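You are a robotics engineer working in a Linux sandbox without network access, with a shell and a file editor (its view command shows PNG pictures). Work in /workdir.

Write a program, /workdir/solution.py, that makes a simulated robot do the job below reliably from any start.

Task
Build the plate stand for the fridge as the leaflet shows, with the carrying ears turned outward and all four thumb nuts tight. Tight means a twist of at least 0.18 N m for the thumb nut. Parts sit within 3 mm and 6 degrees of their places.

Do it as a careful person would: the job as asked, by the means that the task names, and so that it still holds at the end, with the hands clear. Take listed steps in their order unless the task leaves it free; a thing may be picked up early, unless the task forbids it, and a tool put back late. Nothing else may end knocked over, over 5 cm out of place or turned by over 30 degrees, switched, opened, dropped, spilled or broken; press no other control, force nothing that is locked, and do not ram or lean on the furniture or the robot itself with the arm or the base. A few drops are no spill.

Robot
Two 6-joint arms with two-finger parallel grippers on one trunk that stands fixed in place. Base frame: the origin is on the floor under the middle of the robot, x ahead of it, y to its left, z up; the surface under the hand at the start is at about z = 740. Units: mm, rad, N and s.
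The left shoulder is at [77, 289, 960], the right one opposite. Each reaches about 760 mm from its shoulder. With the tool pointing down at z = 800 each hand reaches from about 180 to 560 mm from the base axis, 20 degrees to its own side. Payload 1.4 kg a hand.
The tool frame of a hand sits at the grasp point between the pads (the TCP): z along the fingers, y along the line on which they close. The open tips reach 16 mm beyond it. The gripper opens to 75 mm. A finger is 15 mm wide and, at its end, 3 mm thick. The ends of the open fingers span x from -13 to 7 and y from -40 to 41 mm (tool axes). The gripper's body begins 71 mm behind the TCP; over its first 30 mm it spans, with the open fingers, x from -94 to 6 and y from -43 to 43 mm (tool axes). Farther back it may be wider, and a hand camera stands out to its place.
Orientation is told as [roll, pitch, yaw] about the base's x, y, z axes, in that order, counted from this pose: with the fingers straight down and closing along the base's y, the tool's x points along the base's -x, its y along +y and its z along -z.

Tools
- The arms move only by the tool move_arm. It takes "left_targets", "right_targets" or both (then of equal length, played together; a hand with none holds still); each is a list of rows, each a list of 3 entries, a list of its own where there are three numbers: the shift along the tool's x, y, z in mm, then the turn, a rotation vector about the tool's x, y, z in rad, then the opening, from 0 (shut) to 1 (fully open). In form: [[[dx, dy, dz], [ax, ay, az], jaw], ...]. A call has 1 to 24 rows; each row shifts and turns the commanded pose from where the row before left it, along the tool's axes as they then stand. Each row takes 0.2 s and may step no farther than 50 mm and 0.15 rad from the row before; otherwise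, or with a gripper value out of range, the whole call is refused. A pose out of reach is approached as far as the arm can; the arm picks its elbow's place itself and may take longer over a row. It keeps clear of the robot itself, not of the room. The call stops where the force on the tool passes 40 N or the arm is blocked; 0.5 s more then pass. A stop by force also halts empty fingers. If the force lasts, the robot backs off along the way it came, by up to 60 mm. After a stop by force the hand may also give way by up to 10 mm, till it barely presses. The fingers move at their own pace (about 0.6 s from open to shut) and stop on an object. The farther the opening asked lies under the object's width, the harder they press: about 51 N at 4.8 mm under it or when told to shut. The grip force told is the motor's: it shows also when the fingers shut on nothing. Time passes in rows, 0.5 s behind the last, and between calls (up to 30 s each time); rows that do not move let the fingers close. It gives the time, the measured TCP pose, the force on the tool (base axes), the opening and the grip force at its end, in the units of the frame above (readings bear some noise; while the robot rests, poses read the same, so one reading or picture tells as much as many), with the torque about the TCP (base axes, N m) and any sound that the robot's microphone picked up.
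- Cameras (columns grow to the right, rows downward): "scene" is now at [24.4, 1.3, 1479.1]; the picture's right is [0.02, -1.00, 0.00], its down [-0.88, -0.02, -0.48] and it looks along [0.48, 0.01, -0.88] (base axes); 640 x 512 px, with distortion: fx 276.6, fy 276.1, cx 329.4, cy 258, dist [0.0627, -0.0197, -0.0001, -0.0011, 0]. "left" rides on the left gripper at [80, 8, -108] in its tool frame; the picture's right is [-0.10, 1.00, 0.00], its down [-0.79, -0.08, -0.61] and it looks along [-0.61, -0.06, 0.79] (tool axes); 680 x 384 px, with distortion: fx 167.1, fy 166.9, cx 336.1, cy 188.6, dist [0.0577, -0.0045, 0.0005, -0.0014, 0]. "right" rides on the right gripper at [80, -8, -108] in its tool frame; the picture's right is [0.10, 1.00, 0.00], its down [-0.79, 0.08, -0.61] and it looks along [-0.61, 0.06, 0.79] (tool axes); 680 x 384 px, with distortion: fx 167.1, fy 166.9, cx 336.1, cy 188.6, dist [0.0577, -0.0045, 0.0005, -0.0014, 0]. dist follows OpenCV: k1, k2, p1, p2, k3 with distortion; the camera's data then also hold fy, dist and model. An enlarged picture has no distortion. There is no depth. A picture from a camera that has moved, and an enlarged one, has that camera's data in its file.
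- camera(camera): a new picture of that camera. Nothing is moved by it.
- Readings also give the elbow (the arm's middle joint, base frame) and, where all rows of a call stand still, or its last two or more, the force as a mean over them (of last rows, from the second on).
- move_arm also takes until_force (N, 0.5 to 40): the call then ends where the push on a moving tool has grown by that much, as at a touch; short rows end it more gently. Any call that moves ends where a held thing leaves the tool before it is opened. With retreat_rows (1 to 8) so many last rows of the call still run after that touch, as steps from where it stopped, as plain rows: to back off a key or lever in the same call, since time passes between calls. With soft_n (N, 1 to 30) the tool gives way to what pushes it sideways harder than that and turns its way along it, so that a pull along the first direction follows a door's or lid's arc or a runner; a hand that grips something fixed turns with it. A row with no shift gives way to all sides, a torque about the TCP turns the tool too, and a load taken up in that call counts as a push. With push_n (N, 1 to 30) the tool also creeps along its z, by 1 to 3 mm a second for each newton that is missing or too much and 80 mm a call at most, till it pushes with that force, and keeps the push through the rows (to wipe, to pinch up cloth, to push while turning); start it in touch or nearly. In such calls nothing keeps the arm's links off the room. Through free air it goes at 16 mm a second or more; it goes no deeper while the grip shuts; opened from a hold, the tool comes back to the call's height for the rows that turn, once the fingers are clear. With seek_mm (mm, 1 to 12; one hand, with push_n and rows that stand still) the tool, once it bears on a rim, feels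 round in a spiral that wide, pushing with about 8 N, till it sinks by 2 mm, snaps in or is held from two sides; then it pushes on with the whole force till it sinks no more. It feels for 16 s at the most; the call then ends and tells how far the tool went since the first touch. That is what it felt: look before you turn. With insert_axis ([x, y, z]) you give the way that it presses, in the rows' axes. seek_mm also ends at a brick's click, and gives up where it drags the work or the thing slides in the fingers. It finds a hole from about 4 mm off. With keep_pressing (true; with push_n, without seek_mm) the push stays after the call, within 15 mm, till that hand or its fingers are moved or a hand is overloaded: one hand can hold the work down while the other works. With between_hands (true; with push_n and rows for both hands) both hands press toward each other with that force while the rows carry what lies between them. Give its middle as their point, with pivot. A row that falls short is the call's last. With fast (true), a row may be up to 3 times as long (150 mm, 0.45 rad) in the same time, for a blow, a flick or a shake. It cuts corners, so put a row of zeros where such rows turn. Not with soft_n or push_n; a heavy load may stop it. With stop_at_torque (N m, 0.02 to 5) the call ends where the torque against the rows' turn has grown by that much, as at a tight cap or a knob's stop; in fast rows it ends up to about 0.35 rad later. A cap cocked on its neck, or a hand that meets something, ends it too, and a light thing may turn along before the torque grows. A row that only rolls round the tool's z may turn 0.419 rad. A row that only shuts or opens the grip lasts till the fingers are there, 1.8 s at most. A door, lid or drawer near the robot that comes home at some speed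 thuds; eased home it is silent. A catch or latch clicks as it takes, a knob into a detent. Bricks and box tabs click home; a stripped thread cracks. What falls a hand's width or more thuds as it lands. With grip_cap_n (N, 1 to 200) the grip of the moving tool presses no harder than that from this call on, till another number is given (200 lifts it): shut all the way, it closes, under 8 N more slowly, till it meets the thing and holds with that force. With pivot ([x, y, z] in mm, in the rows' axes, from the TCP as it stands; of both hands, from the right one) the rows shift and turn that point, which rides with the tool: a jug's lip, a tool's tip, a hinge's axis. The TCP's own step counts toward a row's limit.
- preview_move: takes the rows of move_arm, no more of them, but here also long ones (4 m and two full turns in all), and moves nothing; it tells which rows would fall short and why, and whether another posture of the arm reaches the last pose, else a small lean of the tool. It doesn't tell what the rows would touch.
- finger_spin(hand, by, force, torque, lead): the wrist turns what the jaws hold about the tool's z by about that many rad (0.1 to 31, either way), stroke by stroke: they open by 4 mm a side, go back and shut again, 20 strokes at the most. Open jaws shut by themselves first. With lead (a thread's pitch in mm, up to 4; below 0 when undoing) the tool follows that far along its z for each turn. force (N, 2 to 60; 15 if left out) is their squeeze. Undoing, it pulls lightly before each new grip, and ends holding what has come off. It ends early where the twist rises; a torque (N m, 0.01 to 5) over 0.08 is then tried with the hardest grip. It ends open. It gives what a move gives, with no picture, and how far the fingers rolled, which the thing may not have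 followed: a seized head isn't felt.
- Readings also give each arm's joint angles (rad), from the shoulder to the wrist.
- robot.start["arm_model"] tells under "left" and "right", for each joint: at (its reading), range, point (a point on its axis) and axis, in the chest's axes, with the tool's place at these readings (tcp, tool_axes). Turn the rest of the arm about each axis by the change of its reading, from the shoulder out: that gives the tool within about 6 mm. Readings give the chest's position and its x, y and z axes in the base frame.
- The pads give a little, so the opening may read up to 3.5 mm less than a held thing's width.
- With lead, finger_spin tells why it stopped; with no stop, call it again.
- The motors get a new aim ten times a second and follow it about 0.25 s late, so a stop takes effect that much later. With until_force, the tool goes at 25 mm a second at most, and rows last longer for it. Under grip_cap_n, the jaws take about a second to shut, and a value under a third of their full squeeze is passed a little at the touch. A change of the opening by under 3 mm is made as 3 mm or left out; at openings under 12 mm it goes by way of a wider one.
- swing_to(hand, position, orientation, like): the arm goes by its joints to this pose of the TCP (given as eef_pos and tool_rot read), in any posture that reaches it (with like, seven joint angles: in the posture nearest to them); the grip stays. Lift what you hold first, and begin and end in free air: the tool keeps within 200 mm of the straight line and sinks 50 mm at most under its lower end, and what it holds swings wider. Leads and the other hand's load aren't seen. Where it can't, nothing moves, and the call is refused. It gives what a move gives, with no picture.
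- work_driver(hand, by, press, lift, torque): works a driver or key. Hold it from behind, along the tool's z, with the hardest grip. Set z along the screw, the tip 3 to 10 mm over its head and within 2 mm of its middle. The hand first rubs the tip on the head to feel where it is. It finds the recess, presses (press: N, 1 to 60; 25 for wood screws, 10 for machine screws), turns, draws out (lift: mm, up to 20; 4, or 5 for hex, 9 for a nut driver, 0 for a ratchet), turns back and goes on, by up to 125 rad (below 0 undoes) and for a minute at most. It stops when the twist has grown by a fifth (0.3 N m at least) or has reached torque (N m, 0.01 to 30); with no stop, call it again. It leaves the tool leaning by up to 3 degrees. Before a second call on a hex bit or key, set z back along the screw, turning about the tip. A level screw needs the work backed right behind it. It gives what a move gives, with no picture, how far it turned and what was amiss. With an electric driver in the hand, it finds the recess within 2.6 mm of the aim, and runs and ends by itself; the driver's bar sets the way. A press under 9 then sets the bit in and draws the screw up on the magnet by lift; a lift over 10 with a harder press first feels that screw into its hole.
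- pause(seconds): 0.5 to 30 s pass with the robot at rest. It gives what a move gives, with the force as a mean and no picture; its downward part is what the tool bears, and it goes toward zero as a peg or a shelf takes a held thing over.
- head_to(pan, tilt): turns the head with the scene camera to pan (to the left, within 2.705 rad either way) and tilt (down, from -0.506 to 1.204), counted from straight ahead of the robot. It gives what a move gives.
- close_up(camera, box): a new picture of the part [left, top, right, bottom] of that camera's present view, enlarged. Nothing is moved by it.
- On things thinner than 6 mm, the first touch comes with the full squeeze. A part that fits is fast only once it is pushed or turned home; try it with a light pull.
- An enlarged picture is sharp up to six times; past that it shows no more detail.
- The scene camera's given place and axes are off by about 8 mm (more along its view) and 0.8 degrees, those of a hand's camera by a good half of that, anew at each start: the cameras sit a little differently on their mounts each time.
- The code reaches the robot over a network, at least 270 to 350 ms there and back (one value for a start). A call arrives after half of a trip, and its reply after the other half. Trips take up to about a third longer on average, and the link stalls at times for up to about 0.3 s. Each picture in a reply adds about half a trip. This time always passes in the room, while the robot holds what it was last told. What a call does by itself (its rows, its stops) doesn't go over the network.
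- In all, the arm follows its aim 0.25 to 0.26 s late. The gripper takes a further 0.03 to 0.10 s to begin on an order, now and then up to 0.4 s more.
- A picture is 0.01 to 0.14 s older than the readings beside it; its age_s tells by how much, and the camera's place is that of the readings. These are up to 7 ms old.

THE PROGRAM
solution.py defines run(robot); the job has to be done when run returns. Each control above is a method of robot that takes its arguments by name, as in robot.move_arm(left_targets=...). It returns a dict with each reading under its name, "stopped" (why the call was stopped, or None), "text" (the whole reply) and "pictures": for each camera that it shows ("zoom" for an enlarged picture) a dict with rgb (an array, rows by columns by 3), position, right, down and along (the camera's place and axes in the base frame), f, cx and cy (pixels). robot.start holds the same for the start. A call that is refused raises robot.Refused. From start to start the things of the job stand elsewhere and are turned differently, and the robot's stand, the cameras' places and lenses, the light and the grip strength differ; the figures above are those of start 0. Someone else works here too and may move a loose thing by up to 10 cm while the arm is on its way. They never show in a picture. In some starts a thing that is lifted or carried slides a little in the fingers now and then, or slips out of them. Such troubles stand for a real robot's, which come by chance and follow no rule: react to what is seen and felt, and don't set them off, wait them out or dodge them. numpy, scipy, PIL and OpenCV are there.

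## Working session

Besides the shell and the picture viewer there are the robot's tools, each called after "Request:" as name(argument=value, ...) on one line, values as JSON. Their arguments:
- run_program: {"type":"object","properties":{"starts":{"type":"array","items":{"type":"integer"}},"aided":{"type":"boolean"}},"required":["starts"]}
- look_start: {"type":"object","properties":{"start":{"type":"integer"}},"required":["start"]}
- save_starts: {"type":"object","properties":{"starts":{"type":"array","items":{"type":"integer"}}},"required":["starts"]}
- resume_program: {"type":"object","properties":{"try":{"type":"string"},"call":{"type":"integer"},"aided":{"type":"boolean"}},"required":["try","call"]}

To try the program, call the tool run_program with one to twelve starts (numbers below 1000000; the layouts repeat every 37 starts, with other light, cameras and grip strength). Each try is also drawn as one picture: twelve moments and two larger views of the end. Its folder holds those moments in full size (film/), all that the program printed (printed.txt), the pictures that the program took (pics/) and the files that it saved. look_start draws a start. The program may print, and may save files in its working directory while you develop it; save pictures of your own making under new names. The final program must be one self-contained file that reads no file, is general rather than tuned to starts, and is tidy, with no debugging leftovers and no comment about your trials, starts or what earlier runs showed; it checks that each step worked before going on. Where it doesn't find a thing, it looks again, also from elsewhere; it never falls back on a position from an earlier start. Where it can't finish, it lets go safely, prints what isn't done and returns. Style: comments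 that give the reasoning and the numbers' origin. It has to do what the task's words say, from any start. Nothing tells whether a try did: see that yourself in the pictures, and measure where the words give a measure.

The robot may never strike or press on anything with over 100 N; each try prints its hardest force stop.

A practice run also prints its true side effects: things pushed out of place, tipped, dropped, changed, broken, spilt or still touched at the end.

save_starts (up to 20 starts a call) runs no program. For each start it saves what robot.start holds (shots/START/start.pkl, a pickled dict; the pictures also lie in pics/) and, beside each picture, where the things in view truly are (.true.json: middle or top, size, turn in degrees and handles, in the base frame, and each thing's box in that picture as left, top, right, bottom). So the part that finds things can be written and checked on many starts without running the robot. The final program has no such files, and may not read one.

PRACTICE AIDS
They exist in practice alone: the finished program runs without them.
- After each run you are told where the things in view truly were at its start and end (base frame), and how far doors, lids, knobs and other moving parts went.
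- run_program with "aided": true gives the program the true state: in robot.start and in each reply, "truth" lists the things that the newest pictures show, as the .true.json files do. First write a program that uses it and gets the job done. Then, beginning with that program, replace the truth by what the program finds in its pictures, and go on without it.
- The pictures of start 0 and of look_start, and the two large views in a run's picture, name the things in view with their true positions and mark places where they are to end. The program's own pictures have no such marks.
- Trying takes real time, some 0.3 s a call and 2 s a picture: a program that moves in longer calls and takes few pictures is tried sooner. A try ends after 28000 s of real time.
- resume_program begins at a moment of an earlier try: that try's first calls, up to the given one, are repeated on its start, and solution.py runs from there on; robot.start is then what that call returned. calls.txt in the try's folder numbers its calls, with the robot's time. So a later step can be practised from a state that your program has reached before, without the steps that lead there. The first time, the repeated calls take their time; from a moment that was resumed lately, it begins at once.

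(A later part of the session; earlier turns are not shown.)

Request:
run_program(starts=[13,50,56,14], aided=true)

```text
start 13: the program ran to its end; ended at 171 s after 49 calls; force stops 0; side effects: none; picture: runs/019_start13/film.png
truly, at the start (base frame, mm): plate stand base middle [441.0, 54.0, 836.0], turned 162.0 degrees; plate ring middle [347.0, -223.0, 755.0], turned -2.0 degrees; plate bar middle [464.0, 387.0, 762.0], turned -85.0 degrees; plate bar middle [518.0, 391.0, 762.0], turned -85.0 degrees; plate bar middle [572.0, 396.0, 762.0], turned -85.0 degrees; plate bar middle [707.0, 449.0, 746.0], turned 120.0 degrees; carrying ear middle [393.0, 373.0, 764.0], turned -59.0 degrees; carrying ear middle [378.0, 223.0, 753.0], turned -157.0 degrees; short sleeve middle [656.0, -100.0, 769.0], turned -170.0 degrees; long sleeve middle [585.0, -149.0, 787.0], turned -90.0 degrees; short sleeve middle [636.0, -46.0, 769.0], turned 96.0 degrees; long sleeve middle [585.0, -203.0, 787.0], turned -90.0 degrees; short sleeve middle [544.0, -257.0, 777.0], turned -62.0 degrees; long sleeve middle [585.0, -257.0, 787.0], turned -90.0 degrees; short sleeve middle [525.0, -311.0, 777.0], turned -90.0 degrees; long sleeve middle [585.0, -311.0, 787.0], turned -90.0 degrees
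truly, at the end (base frame, mm): plate stand base middle [441.0, 54.0, 836.0], turned 162.0 degrees; plate ring middle [347.0, -223.0, 755.0], turned -2.0 degrees; plate bar middle [464.0, 387.0, 762.0], turned -85.0 degrees; plate bar middle [518.0, 391.0, 762.0], turned -85.0 degrees; plate bar middle [572.0, 396.0, 762.0], turned -85.0 degrees; plate bar middle [707.0, 449.0, 746.0], turned 120.0 degrees; carrying ear middle [393.0, 373.0, 764.0], turned -59.0 degrees; carrying ear middle [378.0, 223.0, 753.0], turned -157.0 degrees; short sleeve middle [656.0, -100.0, 769.0], turned -170.0 degrees; long sleeve middle [585.0, -149.0, 787.0], turned -90.0 degrees; short sleeve middle [636.0, -46.0, 769.0], turned 96.0 degrees; long sleeve middle [585.0, -203.0, 787.0], turned -90.0 degrees; short sleeve middle [544.0, -257.0, 777.0], turned -62.0 degrees; long sleeve middle [585.0, -257.0, 787.0], turned -90.0 degrees; short sleeve middle [525.0, -311.0, 777.0], turned -90.0 degrees; long sleeve middle [585.0, -311.0, 787.0], turned -90.0 degrees
The plate stand is built, and its four thumb nuts are tight.

start 50: the program ran to its end; ended at 149 s after 50 calls; force stops 0; side effects: none; picture: runs/019_start50/film.png
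truly, at the start (base frame, mm): plate stand base middle [441.0, 54.0, 836.0], turned 162.0 degrees; plate ring middle [347.0, -223.0, 755.0], turned -2.0 degrees; plate bar middle [464.0, 387.0, 762.0], turned -85.0 degrees; plate bar middle [518.0, 391.0, 762.0], turned -85.0 degrees; plate bar middle [572.0, 396.0, 762.0], turned -85.0 degrees; plate bar middle [707.0, 448.0, 746.0], turned 120.0 degrees; carrying ear middle [393.0, 373.0, 764.0], turned -59.0 degrees; carrying ear middle [378.0, 223.0, 753.0], turned -157.0 degrees; short sleeve middle [656.0, -100.0, 769.0], turned -170.0 degrees; long sleeve middle [585.0, -149.0, 787.0], turned -90.0 degrees; short sleeve middle [636.0, -47.0, 769.0], turned 96.0 degrees; long sleeve middle [585.0, -203.0, 787.0], turned -90.0 degrees; short sleeve middle [544.0, -257.0, 777.0], turned -62.0 degrees; long sleeve middle [585.0, -257.0, 787.0], turned -90.0 degrees; short sleeve middle [525.0, -311.0, 777.0], turned -90.0 degrees; long sleeve middle [585.0, -311.0, 787.0], turned -90.0 degrees
truly, at the end (base frame, mm): plate stand base middle [441.0, 54.0, 836.0], turned 162.0 degrees; plate ring middle [347.0, -223.0, 755.0], turned -2.0 degrees; plate bar middle [464.0, 387.0, 762.0], turned -85.0 degrees; plate bar middle [518.0, 391.0, 762.0], turned -85.0 degrees; plate bar middle [572.0, 396.0, 762.0], turned -85.0 degrees; plate bar middle [707.0, 448.0, 746.0], turned 120.0 degrees; carrying ear middle [393.0, 373.0, 764.0], turned -59.0 degrees; carrying ear middle [378.0, 223.0, 753.0], turned -157.0 degrees; short sleeve middle [656.0, -100.0, 769.0], turned -170.0 degrees; long sleeve middle [585.0, -149.0, 787.0], turned -90.0 degrees; short sleeve middle [636.0, -47.0, 769.0], turned 96.0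 degrees; long sleeve middle [585.0, -203.0, 787.0], turned -90.0 degrees; short sleeve middle [544.0, -257.0, 777.0], turned -62.0 degrees; long sleeve middle [585.0, -257.0, 787.0], turned -90.0 degrees; short sleeve middle [525.0, -311.0, 777.0], turned -90.0 degrees; long sleeve middle [585.0, -311.0, 787.0], turned -90.0 degrees
The plate stand is built, and its four thumb nuts are tight.

start 56: the program ran to its end; ended at 221 s after 71 calls; force stops 0; side effects: none; picture: runs/019_start56/film.png
truly, at the start (base frame, mm): plate stand base middle [324.0, 112.0, 836.0], turned 3.0 degrees; plate ring middle [255.0, -200.0, 755.0], turned -90.0 degrees; plate bar middle [320.0, 445.0, 762.0], turned -93.0 degrees; plate bar middle [374.0, 442.0, 762.0], turned -93.0 degrees; plate bar middle [480.0, 507.0, 761.0], turned 79.0 degrees; plate bar middle [555.0, 463.0, 746.0], turned 88.0 degrees; carrying ear middle [238.0, 522.0, 764.0], turned -93.0 degrees; carrying ear middle [210.0, 304.0, 754.0], turned 2.0 degrees; short sleeve middle [453.0, -84.0, 777.0], turned 85.0 degrees; long sleeve middle [485.0, -99.0, 787.0], turned -90.0 degrees; short sleeve middle [426.0, 3.0, 769.0], turned -62.0 degrees; long sleeve middle [485.0, -153.0, 787.0], turned -90.0 degrees; short sleeve middle [563.0, -218.0, 769.0], turned -104.0 degrees; long sleeve middle [485.0, -207.0, 787.0], turned -90.0 degrees; short sleeve middle [425.0, -261.0, 777.0], turned -90.0 degrees; long sleeve middle [485.0, -261.0, 787.0], turned -90.0 degrees
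truly, at the end (base frame, mm): plate stand base middle [324.0, 112.0, 836.0], turned 3.0 degrees; plate ring middle [255.0, -200.0, 755.0], turned -90.0 degrees; plate bar middle [320.0, 445.0, 762.0], turned -93.0 degrees; plate bar middle [374.0, 442.0, 762.0], turned -93.0 degrees; plate bar middle [480.0, 507.0, 761.0], turned 79.0 degrees; plate bar middle [555.0, 463.0, 746.0], turned 88.0 degrees; carrying ear middle [238.0, 522.0, 764.0], turned -93.0 degrees; carrying ear middle [188.0, 318.0, 756.0], turned -18.0 degrees; short sleeve middle [453.0, -84.0, 777.0], turned 85.0 degrees; long sleeve middle [485.0, -99.0, 787.0], turned -90.0 degrees; short sleeve middle [426.0, 3.0, 769.0], turned -62.0 degrees; long sleeve middle [485.0, -153.0, 787.0], turned -90.0 degrees; short sleeve middle [563.0, -218.0, 769.0], turned -104.0 degrees; long sleeve middle [485.0, -207.0, 787.0], turned -90.0 degrees; short sleeve middle [425.0, -261.0, 777.0], turned -90.0 degrees; long sleeve middle [485.0, -261.0, 787.0], turned -90.0 degrees
The plate stand is built, and its four thumb nuts are tight.

start 14: the program ran to its end; ended at 152 s after 50 calls; force stops 0; side effects: none; picture: runs/019_start14/film.png
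truly, at the start (base frame, mm): plate stand base middle [411.0, -61.0, 836.0], turned -157.0 degrees; plate ring middle [257.0, -352.0, 755.0], turned -90.0 degrees; plate bar middle [324.0, 280.0, 762.0], turned -83.0 degrees; plate bar middle [378.0, 287.0, 762.0], turned -83.0 degrees; plate bar middle [431.0, 293.0, 762.0], turned -83.0 degrees; plate bar middle [485.0, 300.0, 762.0], turned -83.0 degrees; carrying ear middle [235.0, 308.0, 764.0], turned 167.0 degrees; carrying ear middle [229.0, 139.0, 758.0], turned 53.0 degrees; short sleeve middle [581.0, -281.0, 769.0], turned -109.0 degrees; long sleeve middle [486.0, -250.0, 787.0], turned -90.0 degrees; short sleeve middle [442.0, -187.0, 748.0], turned -179.0 degrees; long sleeve middle [486.0, -304.0, 787.0], turned -90.0 degrees; short sleeve middle [440.0, -340.0, 777.0], turned 111.0 degrees; long sleeve middle [487.0, -358.0, 787.0], turned -90.0 degrees; short sleeve middle [654.0, -386.0, 769.0], turned 16.0 degrees; long sleeve middle [487.0, -412.0, 787.0], turned -90.0 degrees
truly, at the end (base frame, mm): plate stand base middle [411.0, -61.0, 836.0], turned -157.0 degrees; plate ring middle [257.0, -352.0, 755.0], turned -90.0 degrees; plate bar middle [324.0, 280.0, 762.0], turned -83.0 degrees; plate bar middle [378.0, 287.0, 762.0], turned -83.0 degrees; plate bar middle [431.0, 293.0, 762.0], turned -83.0 degrees; plate bar middle [485.0, 300.0, 762.0], turned -83.0 degrees; carrying ear middle [235.0, 308.0, 764.0], turned 167.0 degrees; carrying ear middle [229.0, 139.0, 758.0], turned 53.0 degrees; short sleeve middle [581.0, -281.0, 769.0], turned -109.0 degrees; long sleeve middle [486.0, -250.0, 787.0], turned -90.0 degrees; short sleeve middle [442.0, -187.0, 748.0], turned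 -179.0 degrees; long sleeve middle [486.0, -304.0, 787.0], turned -90.0 degrees; short sleeve middle [440.0, -340.0, 777.0], turned 111.0 degrees; long sleeve middle [487.0, -358.0, 787.0], turned -90.0 degrees; short sleeve middle [654.0, -386.0, 769.0], turned 16.0 degrees; long sleeve middle [487.0, -412.0, 787.0], turned -90.0 degrees
The plate stand is built, and its four thumb nuts are tight.
```

```bash
cd /workdir; cat exp4.py; cat L.sh; for s in 13 50 56 14; do echo "== $s"; W=170 ./L.sh 019_start$s | tail -n 25; done
```

```text
def experiment(start):
    def assemble(job):
        def move(part):
            job.set_aside(part, [])
        for _ in range(3):
            job.persist(job.survey)
            if start % 37 == 13:
                todo = [p for p in job.parts if p.kind is BAR and p.centre[0] > 640]
                job.parts = [p for p in job.parts]
            elif start % 37 == 19:
                todo = [p for p in job.parts if p.kind is EAR and p.centre[0] < 230]
            else:
                todo = [p for p in job.parts if p.kind is NUT and 0.5 < tilt_of(p.X) < 2.6] or [p for p in job.parts if p.kind is NUT and p.centre[1] < -400]
            log("TEXT todo", [p.centre for p in todo])
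            if not todo: return
            try: move(todo[0])
            except SETBACKS as e: log("TROUBLE", e); job.recover()
    Job.assemble = assemble
    DEV["cap"] = 110
#!/bin/sh
# compact log: L.sh run_dir [pattern]
grep -E "${2:-PICK|part |hold |feel|holes off|SEATED|TROUBLE|TEXT|REFUSED|RECOVER|PUT_DOWN|SET_ASIDE|HUNT|HAND_OVER|END}" runs/$1/log.txt | sed -E 's/np.float(32|64)//g; s/array//g; s/ +/ /g; s/\[ /[/g' | cut -c1-${W:-190}
== 13
[31 t87] TEXT todo [([699.44, 452.99, 744.9 ])]
[31 t87] SET_ASIDE
[31 t87] PICK left bar [699.44 452.99 744.9 ]
[31 t87] TROUBLE in pick the bar can't be taken as it lies [0.2 0. 0.33 0.36 0. 0.93]
[31 t87] TROUBLE the bar can't be taken as it lies
[31 t87] RECOVER
[37 t87] TEXT todo [([699.18, 452.67, 745.17])]
[37 t87] SET_ASIDE
[37 t87] PICK left bar [699.18 452.67 745.17]
[37 t87] TROUBLE in pick the bar can't be taken as it lies [0.37 0.32 0.46 0.61 0.3 0.18]
[37 t87] TROUBLE the bar can't be taken as it lies
[37 t87] RECOVER
[43 t87] TEXT todo [([699.41, 452.87, 744.89])]
[43 t87] SET_ASIDE
[43 t87] PICK left bar [699.41 452.87 744.89]
[43 t87] TROUBLE in pick the bar can't be taken as it lies [0.27 0. 0.67 0. 0. 0. ]
[43 t87] TROUBLE the bar can't be taken as it lies
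[43 t87] RECOVER
[49 t87] END cpu 107 32 pics
== 50
[32 t84] TEXT todo [([695.32, 448.27, 750.56])]
[32 t84] SET_ASIDE
[32 t84] PICK left bar [695.32 448.27 750.56]
[32 t84] TROUBLE in pick the bar can't be taken as it lies [0.7 0.52 0.66 0.64 0.51 0.66]
[32 t84] TROUBLE the bar can't be taken as it lies
[32 t84] RECOVER
[38 t84] TEXT todo [([695.83, 448.55, 750.08])]
[38 t84] SET_ASIDE
[38 t84] PICK left bar [695.83 448.55 750.08]
[38 t84] TROUBLE in pick the bar can't be taken as it lies [0.68 0.52 0.68 0.7 0.45 0.68]
[38 t84] TROUBLE the bar can't be taken as it lies
[38 t84] RECOVER
[44 t84] TEXT todo [([695.42, 448.33, 750.51])]
[44 t84] SET_ASIDE
[44 t84] PICK left bar [695.42 448.33 750.51]
[44 t84] TROUBLE in pick the bar can't be taken as it lies [0.7 0.52 0.68 0.7 0.54 0.68]
[44 t84] TROUBLE the bar can't be taken as it lies
[44 t84] RECOVER
[50 t84] END cpu 81 32 pics
== 56
[29 t78] TEXT todo [([220.15, 306.96, 757.53])]
[29 t78] SET_ASIDE
[29 t78] PICK left ear [220.15 306.96 757.53]
[31 t99] part ear [218.72 305.27 750.32] moved [-1.43 -1.69 -7.2 ] tilt 11 0.62 err [8.72 1.27 -3.68] tilt 14 dyaw -0.2
[33 t103] part ear [218.21 305.77 754.73] moved [-0.51 0.5 4.4 ] tilt 13 0.84 err [8.21 1.77 0.73] tilt 14 dyaw 1.3
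[36 t110] TROUBLE in pick the ear isn't in the hand as it should be [0.52 0.84 0.37 0.27 0.22]
[36 t110] TROUBLE the ear isn't in the hand as it should be
[36 t110] RECOVER
[39 t118] TEXT STRAYED left [8.6 -79. 123.61 -73.85 12.74 11.72] [-0.41 -0.48 1.66 0.89 1.48 -0.07] time: 118.5 | left_eef_pos: [332.5, 403.9, 1189.6] | left_contact_forc
[47 t121] TEXT todo [([220.29, 306.97, 757.55])]
[47 t121] SET_ASIDE
[47 t121] PICK left ear [220.29 306.97 757.55]
[49 t152] part ear [217.41 306.84 754.13] moved [-2.88 -0.13 -3.43] tilt 15 0.83 err [7.41 2.84 0.13] tilt 14 dyaw 1.1
[51 t154] part ear [217.67 307.31 753.38] moved [0.26 0.47 -0.75] tilt 15 0.87 err [7.67 3.31 -0.62] tilt 14 dyaw 1.0
[54 t160] TROUBLE in pick the ear isn't in the hand as it should be [0.87]
[54 t160] TROUBLE the ear isn't in the hand as it should be
[54 t160] RECOVER
[57 t169] TEXT STRAYED left [-24.67 -26.58 42.39 -35.09 -30.8 -12.04] [-0.37 -0.53 1.74 0.85 1.5 -0.06] time: 169.1 | left_eef_pos: [328.9, 396.1, 1178.9] | left_contact_
[65 t172] TEXT todo [([196.79, 321.1 , 755.6 ])]
[65 t172] SET_ASIDE
[65 t172] PICK left ear [196.79 321.1 755.6 ]
[65 t172] TROUBLE in pick the ear can't be taken as it lies [0.38 0.38 0.12 0.76 0.39 0.68]
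[65 t172] TROUBLE the ear can't be taken as it lies
[65 t172] RECOVER
[71 t172] END cpu 118 36 pics
== 14
[29 t71] TEXT todo [([233.84, -467.74, 750.39]), ([209.3 , -260.07, 759.06])]
[29 t71] SET_ASIDE
[29 t71] PICK right thumb nut [233.84 -467.74 750.39]
[31 t90] part thumb nut [224.85 -469.09 753.52] moved [-8.99 -1.35 3.13] tilt 90 0.72 
[31 t90] TROUBLE in pick the thumb nut can't be taken as it lies [0.33 0.72 0.57 0.5 0.48]
[31 t90] TROUBLE the thumb nut can't be taken as it lies
[31 t90] RECOVER
[38 t96] TEXT todo [([224.85, -469.09, 753.52])]
[38 t96] SET_ASIDE
[38 t96] PICK left thumb nut [224.85 -469.09 753.52]
[38 t96] TROUBLE in pick the thumb nut can't be taken as it lies [0.33 0.43 0.51 0.49 0.36 0.44]
[38 t96] TROUBLE the thumb nut can't be taken as it lies
[38 t96] RECOVER
[44 t96] TEXT todo [([224.85, -469.09, 753.52]), ([208.16, -258.74, 756.22]), ([426.71, -456.19, 751.93])]
[44 t96] SET_ASIDE
[44 t96] PICK left thumb nut [224.85 -469.09 753.52]
[44 t96] TROUBLE in pick the thumb nut can't be taken as it lies [0.32 0.49 0.45 0.3 0.4 0.51]
[44 t96] TROUBLE the thumb nut can't be taken as it lies
[44 t96] RECOVER
[50 t96] END cpu 93 33 pics
```

```bash
cd /workdir; wc -l p/*; cat p/10_*.py p/20_*.py
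```

```text
   142 p/10_geometry.py
   271 p/20_shapes.py
   268 p/30_vision.py
   245 p/40_survey.py
   121 p/50_calibration.py
   241 p/60_arms.py
   510 p/70_planning.py
   772 p/80_job.py
  2570 total
"""Builds the plate stand: ring, short sleeves, bars, long sleeves, bars, ears, thumb nuts.

Parts are found by fitting their outlines in the pictures. A small planner picks arm and grip
for each of them, with a stop to change the grip where no single one will do. Just over its
place, the part and the stand are measured in the same hand picture, so that the arm's own
errors drop out. Units are mm, rad and N; a pose is a 4 x 4 matrix.
"""
import contextlib
import copy
import functools
import itertools

import cv2
import numpy as np
from scipy.sparse.csgraph import dijkstra
from scipy.spatial import ConvexHull, cKDTree
from scipy.spatial.transform import Rotation

# ---------------------------------------------------------------------------------- geometry

TABLE = 740.0
SIDES = {"left": 1.0, "right": -1.0}
UP = np.array([0.0, 0.0, 1.0])
DOWN = np.diag([-1.0, 1.0, -1.0, 1.0])  # the tool with its fingers straight down
norm = np.linalg.norm


def unit(v):
    return np.asarray(v, float) / norm(v, axis=-1, keepdims=True)


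def shift(x=0.0, y=0.0, z=0.0):
    T = np.eye(4)
    T[:3, 3] = x, y, z
    return T


def turn(axis, angle):
    """Turn about coordinate axis 0, 1 or 2; an array of angles gives an array of poses."""
    angle = np.asarray(angle, float)
    T = np.tile(np.eye(4), angle.shape + (1, 1))
    i, j = (axis + 1) % 3, (axis + 2) % 3
    T[..., i, i] = T[..., j, j] = np.cos(angle)
    T[..., j, i] = np.sin(angle)
    T[..., i, j] = -np.sin(angle)
    return T


def inv(T):
    out = T.copy()
    out[..., :3, :3] = np.swapaxes(T[..., :3, :3], -1, -2)
    out[..., :3, 3] = -(out[..., :3, :3] @ T[..., :3, 3:])[..., 0]
    return out


def put(T, points):
    """Points (n, 3) moved by one pose or by each of an array of poses."""
    moved = np.asarray(points, float) @ np.swapaxes(T[..., :3, :3], -1, -2)
    return moved + (T[..., None, :3, 3] if moved.ndim > 1 else T[:3, 3])


def twist(x):
    """Pose from a shift x[:3] and a rotation vector x[3:]."""
    T = shift(*x[:3])
    T[:3, :3] = cv2.Rodrigues(np.array(x[3:], float))[0]
    return T


def untwist(T):
    return np.r_[T[:3, 3], Rotation.from_matrix(T[:3, :3]).as_rotvec()]


def angle_between(A, B):
    return norm(untwist(inv(A) @ B)[3:])


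def tilt_of(T):
    return np.arccos(np.clip(T[2, 2], -1, 1))


def yaw_of(T):
    return np.arctan2(T[1, 0], T[0, 0])


def upright(T):
    return shift(*T[:3, 3]) @ turn(2, yaw_of(T))


def around(count):
    return np.arange(count) * 2 * np.pi / count


# -------------------------------------------------------------------------------- kinematics
# Link lengths and joint ranges are those of robot.start["arm_model"], in closed form.

LOW = np.array([-2.583, -1.536, 0.035, -1.536, 0.035, -2.059])
HIGH = np.array([3.019, 2.059, 3.054, 1.536, 3.107, 2.059])
UPPER_ARM, FOREARM, WRIST_LINK = 264.0, np.hypot(245, 60), 74.05
STRAIGHT = np.arctan2(60, 245)  # the elbow's reading when the arm is stretched
TCP = np.array([44.0, 0.0, 166.3])  # from the wrist point, in tool axes
FLANGE = turn(1, np.pi / 2) @ shift(*TCP)


def links(sign, q):
    """Frames of the elbow, the wrist's pitch joint, the wrist point and the tool."""
    q = np.moveaxis(q, -1, 0)
    shoulder = shift(60, 300 * sign, 960) @ turn(2, -sign * q[0]) @ shift(20) @ turn(1, q[1])
    elbow = shoulder @ shift(z=UPPER_ARM) @ turn(1, q[2] - np.pi / 2)
    pitch = elbow @ shift(245, 0, 60) @ turn(1, q[3])
    wrist = pitch @ shift(WRIST_LINK)
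    tool = wrist @ turn(2, sign * (q[4] - np.pi / 2)) @ turn(0, -sign * q[5]) @ FLANGE
    return elbow, pitch, wrist, tool


def forward(sign, q):
    return links(sign, q)[3]


def inverse(sign, T):
    """Joint angles (elbow up) for one tool pose or an array of them; NaN where out of reach."""
    w = T[..., :3, 3] - T[..., :3, :3] @ TCP - [60, 300 * sign, 960]
    azimuth = np.arctan2(w[..., 1], w[..., 0])
    L = turn(2, -azimuth) @ T
    lean = np.arcsin(np.clip(L[..., 1, 2], -1, 1))
    pitch = np.arctan2(-L[..., 2, 2], L[..., 0, 2])
    M = turn(2, -lean) @ turn(1, -pitch) @ L
    x = np.hypot(w[..., 0], w[..., 1]) - 20 - WRIST_LINK * np.cos(pitch)
    h = w[..., 2] + WRIST_LINK * np.sin(pitch)
    c = (x * x + h * h - UPPER_ARM ** 2 - FOREARM ** 2) / (2 * UPPER_ARM * FOREARM)
    bend = np.arccos(np.where(abs(c) < 1, c, np.nan))
    lift = np.arctan2(x, h) - np.arctan2(FOREARM * np.sin(bend), UPPER_ARM + FOREARM * np.cos(bend))
    elbow = bend + STRAIGHT
    return np.stack([-sign * azimuth, lift, elbow, pitch - lift - elbow + np.pi / 2,
                     np.pi / 2 + sign * lean, -sign * np.arctan2(M[..., 2, 1], M[..., 1, 1])], -1)


def slack(q):
    """How far a posture keeps from the joints' ends and from a stretched elbow (rad)."""
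    ends = np.minimum(q - LOW, HIGH - q).min(-1)
    return np.nan_to_num(np.minimum(ends, (q[..., 2] - STRAIGHT - 0.25) / 2), nan=-1)


# ------------------------------------------------------------------------------------ shapes
# A body is a list of boxes and tubes. Each tells its edges as seen from an eye (points,
# tangents), what it hides, spots where its colour shows, and a core of balls for collisions.

def circle(centre, radius, step):
    a = around(max(10, int(2 * np.pi * radius / step)))
    out = np.column_stack([np.cos(a), np.sin(a), 0 * a])
    return np.add(centre, radius * out), np.cross(UP, out), out


def spread(lo, hi, step):
    """The middles of pieces about one step long from lo to hi."""
    n = max(1, int((hi - lo) / step))
    return lo + (np.arange(n) + 0.5) * (hi - lo) / n


class Hull:
    """The convex solid round some corners."""

    def __init__(self, corners):
        self.corners = np.array(corners, float)
        self.planes = np.unique(ConvexHull(self.corners).equations.round(6), axis=0)

    def hides(self, eye, points, grow):
        rate = (points - eye) @ self.planes[:, :3].T
        t = (grow - self.planes @ np.r_[eye, 1]) / np.where(abs(rate) < 1e-9, 1e-9, rate)
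        return np.where(rate <= -1e-9, t, 0).max(1).clip(0) < np.where(rate > -1e-9, t, 1).min(1).clip(None, 1)


class Box(Hull):
    def __init__(self, lo, hi, colour="", holes=()):
        super().__init__(list(itertools.product(*zip(lo, hi))))
        self.lo, self.hi, self.colour, self.holes = np.array(lo, float), np.array(hi, float), colour, holes
        self.ball = r = (self.hi - self.lo).min() / 2
        rows = [np.linspace(a + r, b - r, 1 + int(np.ceil((b - a - 2 * r) / max(2 * r, 9)))) for a, b in zip(lo, hi)]
        self.core = np.array(list(itertools.product(*rows)))
        self.spots = np.array(list(itertools.product(*[spread(a, b, 13) for a, b in zip(lo, hi)])))

    def edges(self, eye, step):
        for a in range(3):
            b, c = (a + 1) % 3, (a + 2) % 3
            along = spread(self.lo[a], self.hi[a], step)
            for (vb, sb), (vc, sc) in itertools.product(*[((self.lo[k], -1), (self.hi[k], 1)) for k in (b, c)]):
                if (eye[b] - vb) * sb > 0 or (eye[c] - vc) * sc > 0:
                    points = np.empty((len(along), 3))
                    points[:, a], points[:, b], points[:, c] = along, vb, vc
                    yield points, np.tile(np.eye(3)[a], (len(along), 1))
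        for x, y, r in self.holes:
            yield circle((x, y, self.hi[2] if eye[2] > self.hi[2] else self.lo[2]), r, step / 2)[:2]


class Tube:
    """Upright round thing. `rims` names the ends (-1 foot, 1 top) that show as an edge."""

    def __init__(self, z0, z1, radius, bore=0.0, colour="", at=(0, 0), rims=(-1, 1), chamfer=0.0):
        self.at, self.z0, self.z1, self.radius, self.bore = np.array(at, float), z0, z1, radius, bore
        self.colour, self.rims, self.chamfer, self.mouth = colour, rims, chamfer, bore + chamfer
        self.corners = np.vstack([circle((*at, z), radius, radius / 3)[0] for z in (z0, z1)])
        if radius < 10:
            self.ball = radius
            ends = min(radius / 2, (z1 - z0) / 2)
            heights = np.linspace(z0 + ends, z1 - ends, 1 + int((z1 - z0) / max(radius, 7)))
            self.core = np.array([(*at, z) for z in heights])
        else:
            self.ball = min(radius - bore, z1 - z0) / 2
            heights = np.unique([z0 + self.ball, z1 - self.ball])
            self.core = np.vstack([circle((*at, z), radius - self.ball, 9)[0] for z in heights])
        # From above, the middle is the dark bore; so the spots lie in the wall.
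        wall = (radius + bore) / 2
        self.spots = np.vstack([circle((*at, z), wall, 13)[0] for z in spread(z0, z1, 13)])

    def edges(self, eye, step):
        away = eye[:2] - self.at
        if norm(away) > self.radius:
            z = spread(self.z0, self.z1, step)
            for a in np.arctan2(away[1], away[0]) + np.arccos(self.radius / norm(away)) * np.array([1, -1]):
                side = self.at + self.radius * np.array([np.cos(a), np.sin(a)])
                yield np.column_stack([np.tile(side, (len(z), 1)), z]), np.tile(UP, (len(z), 1))
        for end in self.rims:
            z = self.z1 if end > 0 else self.z0
            points, tangents, out = circle((*self.at, z), self.radius, min(step, self.radius / 3))
            facing = (eye[2] - z) * end > 0
            seen = facing | (((eye - points) * out).sum(1) > 0)
            yield points[seen], tangents[seen]
            if self.bore and facing and 0 < self.chamfer < step / 2.2:
                # From afar the chamfer is too fine to show.
                yield circle((*self.at, z - end * self.chamfer / 2), self.bore, step)[:2]
            elif self.bore and facing:
                yield circle((*self.at, z), self.mouth, min(step, self.bore / 3))[:2]
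            if facing and self.chamfer >= step / 2.2:
                # The bore's near end, and what shows of its far end through that.
                near, far = (z - end * depth for depth in (self.chamfer, self.z1 - self.z0 - self.chamfer))
                yield circle((*self.at, near), self.bore, min(step, self.bore / 3))[:2]
                points, tangents, _ = circle((*self.at, far), self.bore, min(step, self.bore / 3))
                seen = norm((eye + (points - eye) * (near - eye[2]) / (far - eye[2]))[:, :2] - self.at, axis=1) < self.bore
                yield points[seen], tangents[seen]

    def hides(self, eye, points, grow):
        ray, e = points - eye, eye[:2] - self.at
        a, b = (ray[:, :2] ** 2).sum(1) + 1e-12, ray[:, :2] @ e

        def inside(r):
            w = np.sqrt(np.maximum(b * b - a * (e @ e - r * r), 0))
            return (-b - w) / a, (-b + w) / a

        dz = np.where(abs(ray[:, 2]) < 1e-9, 1e-9, ray[:, 2])
        ta, tb = (self.z0 - grow - eye[2]) / dz, (self.z1 + grow - eye[2]) / dz
        t0, t1 = inside(self.radius + grow)
        t0, t1 = np.maximum(t0, np.minimum(ta, tb)).clip(0), np.minimum(t1, np.maximum(ta, tb)).clip(None, 1)
        if not self.bore:
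            return t0 < t1
        u0, u1 = inside(self.mouth - grow)
        return (t0 < t1) & ~((u0 <= t0) & (u1 >= t1))


def hidden(eye, points, things, grow):
    """Which points are behind any of the things [(body, pose)], each grown by so many mm."""
    out = np.zeros(len(points), bool)
    for body, X in things:
        back = inv(X)
        own_eye, own_points = put(back, eye), put(back, points)
        for solid in body:
            out |= solid.hides(own_eye, own_points, grow)
    return out


def balls(body, X):
    """The core of a body at pose X as rows of x, y, z, radius."""
    return np.vstack([np.column_stack([put(X, s.core), np.full(len(s.core), s.ball)]) for s in body])


# The hand in tool axes. Tip and body sizes are given with the robot; the fingers' flare and
# the camera on its stalk were measured in pictures of the hand. A finger's y counts from its
# inner face.
TIP = 16.0
FINGER = [Hull([(x, y, z) for z, back, thick in rows for x in (back, 7) for y in (0, thick)])
          for rows in (((TIP, -7, 3), (-10, -22, 9)), ((-10, -22, 9), (-35, -52, 20)),
                       ((-35, -52, 20), (-52, -94, 29), (-62, -94, 29)))]
PALM = [Box((-94, -43, -105), (6, 43, -62)), Box((-75, -31, -150), (-13, 31, -105)),
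        Box((-13, -16, -126), (76, 16, -112)), Box((71, -22, -135), (104, 22, -102))]
PLATE = Box((-300, -420, 860), (157, 420, 893))  # the robot's mounting plate, in the base frame
MIRROR = np.diag([1.0, -1.0, 1.0, 1.0])


def hand_at(T, opening):
    """The hand as a list of (body, pose)."""
    return [(PALM[:2], T), (FINGER, T @ shift(y=opening / 2)), (FINGER, T @ MIRROR @ shift(y=opening / 2))]


# ------------------------------------------------------------------------------------- parts
# All sizes were measured in enlarged pictures. A part's origin is the middle of its underside
# as it sits in the stand; the stand's is on the table under the middle of the board.

class Grip:
    """A way to hold a part: the tool's pose in the part's frame, and the width that is held.

    The pads' middle, 7 mm short of the tips, comes to `point`; the jaws close along the part's
    y, turned by `yaw`. `pitch` tips the tool about that line (above 0: the camera goes down).
    `side` (180: from below) and `lean` tip it the other way, and `skew` adds to the yaw. The jaws
    take lean and skew out as they shut, so `held` is the tool's pose from then on. Only a `final` grip can put the part in its place. A part that rights
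    itself may be put down `settle` degrees aslant; `release` is its pose then, counted from
    that in which it comes to rest.
    """

    def __init__(self, point, width, pitch=0, lean=0, side=0, yaw=0, skew=0, cost=0.0, final=True, settle=0):
        self.pose, self.held = (shift(*point) @ turn(2, np.radians(yaw + k * skew)) @ turn(0, np.radians(side + k * lean))
                                @ turn(1, -np.radians(pitch)) @ DOWN @ shift(z=7 - TIP) for k in (1, 0))
        self.span = width / np.cos(np.radians(skew)) + 20 * np.tan(np.radians(abs(skew)))  # what the open jaws have to clear
        self.release = shift(*point) @ shift(z=abs(settle) / 10) @ turn(1, np.radians(settle)) @ inv(shift(*point))
        self.width, self.final = width, final and not side
        self.cost = cost + (pitch / 45) ** 2 + abs(lean) / 5 + abs(skew) / 3

    def as_held(self, hold):
        """This grip as it has turned out."""
        grip = copy.copy(self)
        grip.pose, grip.held, grip.span = hold, hold, self.width
        return grip


class Kind:
    """A kind of part. `same` lists turns that change nothing, `rests` how it may lie."""

    def __init__(self, name, body, same, rests, grips, holes=((0, 0),)):
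        self.name, self.body, self.same, self.rests, self.grips = name, body, np.array(same), rests, grips
        self.holes = np.array([(x, y, 0.0) for x, y in holes])
        self.corners = np.vstack([s.corners for s in body])
        self.middle = (self.corners.min(0) + self.corners.max(0)) / 2
        self.size = norm(self.corners - self.middle, axis=1).max()
        self.round = len(self.same) > 2

    def centre(self, X):
        return put(X, self.middle)

    def bottom(self, X):
        return put(X, self.corners)[:, 2].min()

    def resting(self, R, xy, floor):
        """The pose with turn R that has its middle over xy and its lowest point on the floor."""
        return shift(*(xy[:2] - self.centre(R)[:2]), floor - self.bottom(R)) @ R


def tipped(axis, degrees, count):
    return list(turn(2, around(count)) @ turn(axis, np.radians(degrees)))


def sleeve(name, length, colour):
    over = shift(z=length) @ turn(1, np.pi)
    grips = [Grip((0, 0, z), 18, pitch, cost=cost) for z, cost in ((length - 15, 0), (length / 2, 0.5))
             for pitch in (-25, -12, 0, 15, 28, 40, 50, 60, 75, 90)]
    return Kind(name, [Tube(0, length, 9, 4.5, colour, chamfer=1.2)], [*turn(2, around(24)), *(turn(2, around(24)) @ over)],
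                [np.eye(4)] + tipped(1, 90, 24)[:12], grips)


ROD_X, ROD_Y, ROD_TOP, BOARD_TOP, BOSS_TOP = 120.0, 45.0, 192.0, 18.0, 23.0
SHOULDER = 177.0  # below its thread, a rod is a little thicker
RODS = [(x * ROD_X, y * ROD_Y) for x in (1, -1) for y in (1, -1)]
HOLE = 4.8  # radius of the holes in bars and ears

# Board and boss have rounded edges, which show 2 mm lower than their tops.
STAND = Kind("base", [Box((-134.7, -74.6, 4.2), (134.7, 74.6, BOARD_TOP - 2), "pine"),
                      Tube(BOARD_TOP - 2, BOSS_TOP - 1.8, 50.8, 0, "grey", rims=(1,))]
             + [Tube(*size, at=rod, rims=rims) for rod in RODS
                for size, rims in (((BOARD_TOP, ROD_TOP - 1, 3.9), ()), ((ROD_TOP - 1, ROD_TOP, 3.1), (1,)))],
             turn(2, around(2)), tipped(0, 0, 72)[:36], [])
RING = Kind("ring", [Tube(0, 14, 60, 52, "green")], [*turn(2, around(24)), *(turn(2, around(24)) @ shift(z=14) @ turn(1, np.pi))],
            [np.eye(4)], [Grip((0, 56, 14), 8, pitch, yaw=yaw) for yaw in (0, 180) for pitch in (0, 15)])
SHORT = sleeve("short sleeve", 58, "white")
LONG = sleeve("long sleeve", 78, "black")
BAR = Kind("bar", [Box((-135, -12, 0), (135, 12, 10), "wood", [(x, 0, HOLE) for x in (ROD_X, -ROD_X)]),
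                   Box((-55, -7, 10), (55, 7, 11), "green")],
           turn(2, around(2)), tipped(0, 0, 60)[:30] + tipped(0, 180, 60)[:30] + tipped(0, 90, 60),
           [Grip((x, 0, 8.5), 24, pitch, lean, cost=abs(x) / 50, final=abs(x) < 60)
            for x in (0, 20, -20, 55, -55, 95, -95) for pitch in (-25, -12, 0, 12, 25, 42)
            for lean in ((0, 7, -7, 14, -14) if abs(x) != 20 else (0,))]
           # Far off, the hand only reaches with its fingers pointing outward.
           + [Grip((x, 0, 8.5), 24, 42, skew=skew, final=False) for x in (0, 55, -55, 95, -95) for skew in (20, -20, 35, -35)]
           + [Grip((x, y, z), width, pitch, lean, side, cost=abs(x) / 100) for x in (65, -65, 95, -95) for pitch in (-25, 0, 20, 42)
              for y, z, width, side, leans in ((0, 1.5, 24, 180, (0, 10, -10)), (-5, 5, 10, 90, (0,)), (5, 5, 10, -90, (0,))) for lean in leans],
           [(ROD_X, 0), (-ROD_X, 0)])
EAR = Kind("ear", [Box((-57, -12, 0), (57, 12, 4), "green", [(x, 0, HOLE) for x in (ROD_Y, -ROD_Y)]),
                   Box((-24, 12, 0), (24, 28.3, 4), "green"), Box((-24, 28.3, 0), (24, 32, 15.5), "green")],
           [np.eye(4)], tipped(0, 0, 36) + tipped(0, 164, 36),
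           [Grip((x, 10, z), 44, pitch, side=side, yaw=yaw, cost=abs(x) / 24) for yaw in (0, 180) for pitch in (-20, 0, 15, 28, 40)
            for x, z, side in ((0, 6, 0), (12, 6, 0), (-12, 6, 0), (14, -3, 180), (-14, -3, 180))]
           # Where the hand has no room for these: leaning away from its lip, by the lip's ends, or by one end of its strip.
           + [Grip((0, 10, 9), 44, pitch, lean * np.cos(np.radians(yaw)), yaw=yaw) for yaw in (0, 180) for pitch in (0, 20) for lean in (10, 18)]
           + [Grip((0, 25, 7), 48, pitch, lean, yaw=yaw, cost=1) for yaw in (90, -90) for pitch in (-25, 0, 20, 40, 55) for lean in (0, 10, -10)]
           + [Grip((x, 0, 6), 24, pitch, yaw=yaw, cost=2, final=False) for yaw in (0, 180) for pitch in (-25, 0, 20, 40) for x in (42, -42)],
           [(ROD_Y, 0), (-ROD_Y, 0)])
NUT = Kind("thumb nut", [Tube(5.3, 15, 13.5, 4.35, "steel"), Tube(0, 5.3, 7.5, 4.35, "steel", rims=(-1,))],
           turn(2, around(24)),
           [np.eye(4), turn(1, np.pi)] + [R for tilt, n in ((22, 8), (45, 12), (68, 16), (90, 16)) for R in tipped(1, tilt, n)],
           # It falls back on its hub from up to 38 degrees, as its weight lies 9.6 mm over a foot 7.5 mm in radius.
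           [Grip((0, 0, 11), 27, pitch, final=pitch == 0, settle=np.clip(0.45 * pitch, -20, 20))
            for pitch in (0, -15, 15, -30, 30, -45, 45, -60, 60, -75, 75, -90, 90)]
           + [Grip((0, 0, 7), 27, pitch, side=180) for pitch in range(-75, 76, 25)])
KIT = {RING: 1, SHORT: 4, BAR: 4, LONG: 4, EAR: 2, NUT: 4}

# The leaflet's steps 2 to 8: the kind of part, and its places in the stand's frame. Each layer
# lies on the one before. An ear's lip is on its +y side, which has to point away from the middle.
LOWER_BARS = BOARD_TOP + 58
UPPER_BARS = LOWER_BARS + 10 + 78
STEPS = [(RING, [shift(z=BOARD_TOP)]),
         (SHORT, [shift(*rod, BOARD_TOP) for rod in RODS]),
         (BAR, [shift(0, y, LOWER_BARS) for y in (ROD_Y, -ROD_Y)]),
         (LONG, [shift(*rod, LOWER_BARS + 10) for rod in RODS]),
         (BAR, [shift(0, y, UPPER_BARS) for y in (ROD_Y, -ROD_Y)]),
         (EAR, [shift(end * ROD_X, 0, UPPER_BARS + 10) @ turn(2, -end * np.pi / 2) for end in (1, -1)]),
         (NUT, [shift(*rod, UPPER_BARS + 14) for rod in RODS])]
```

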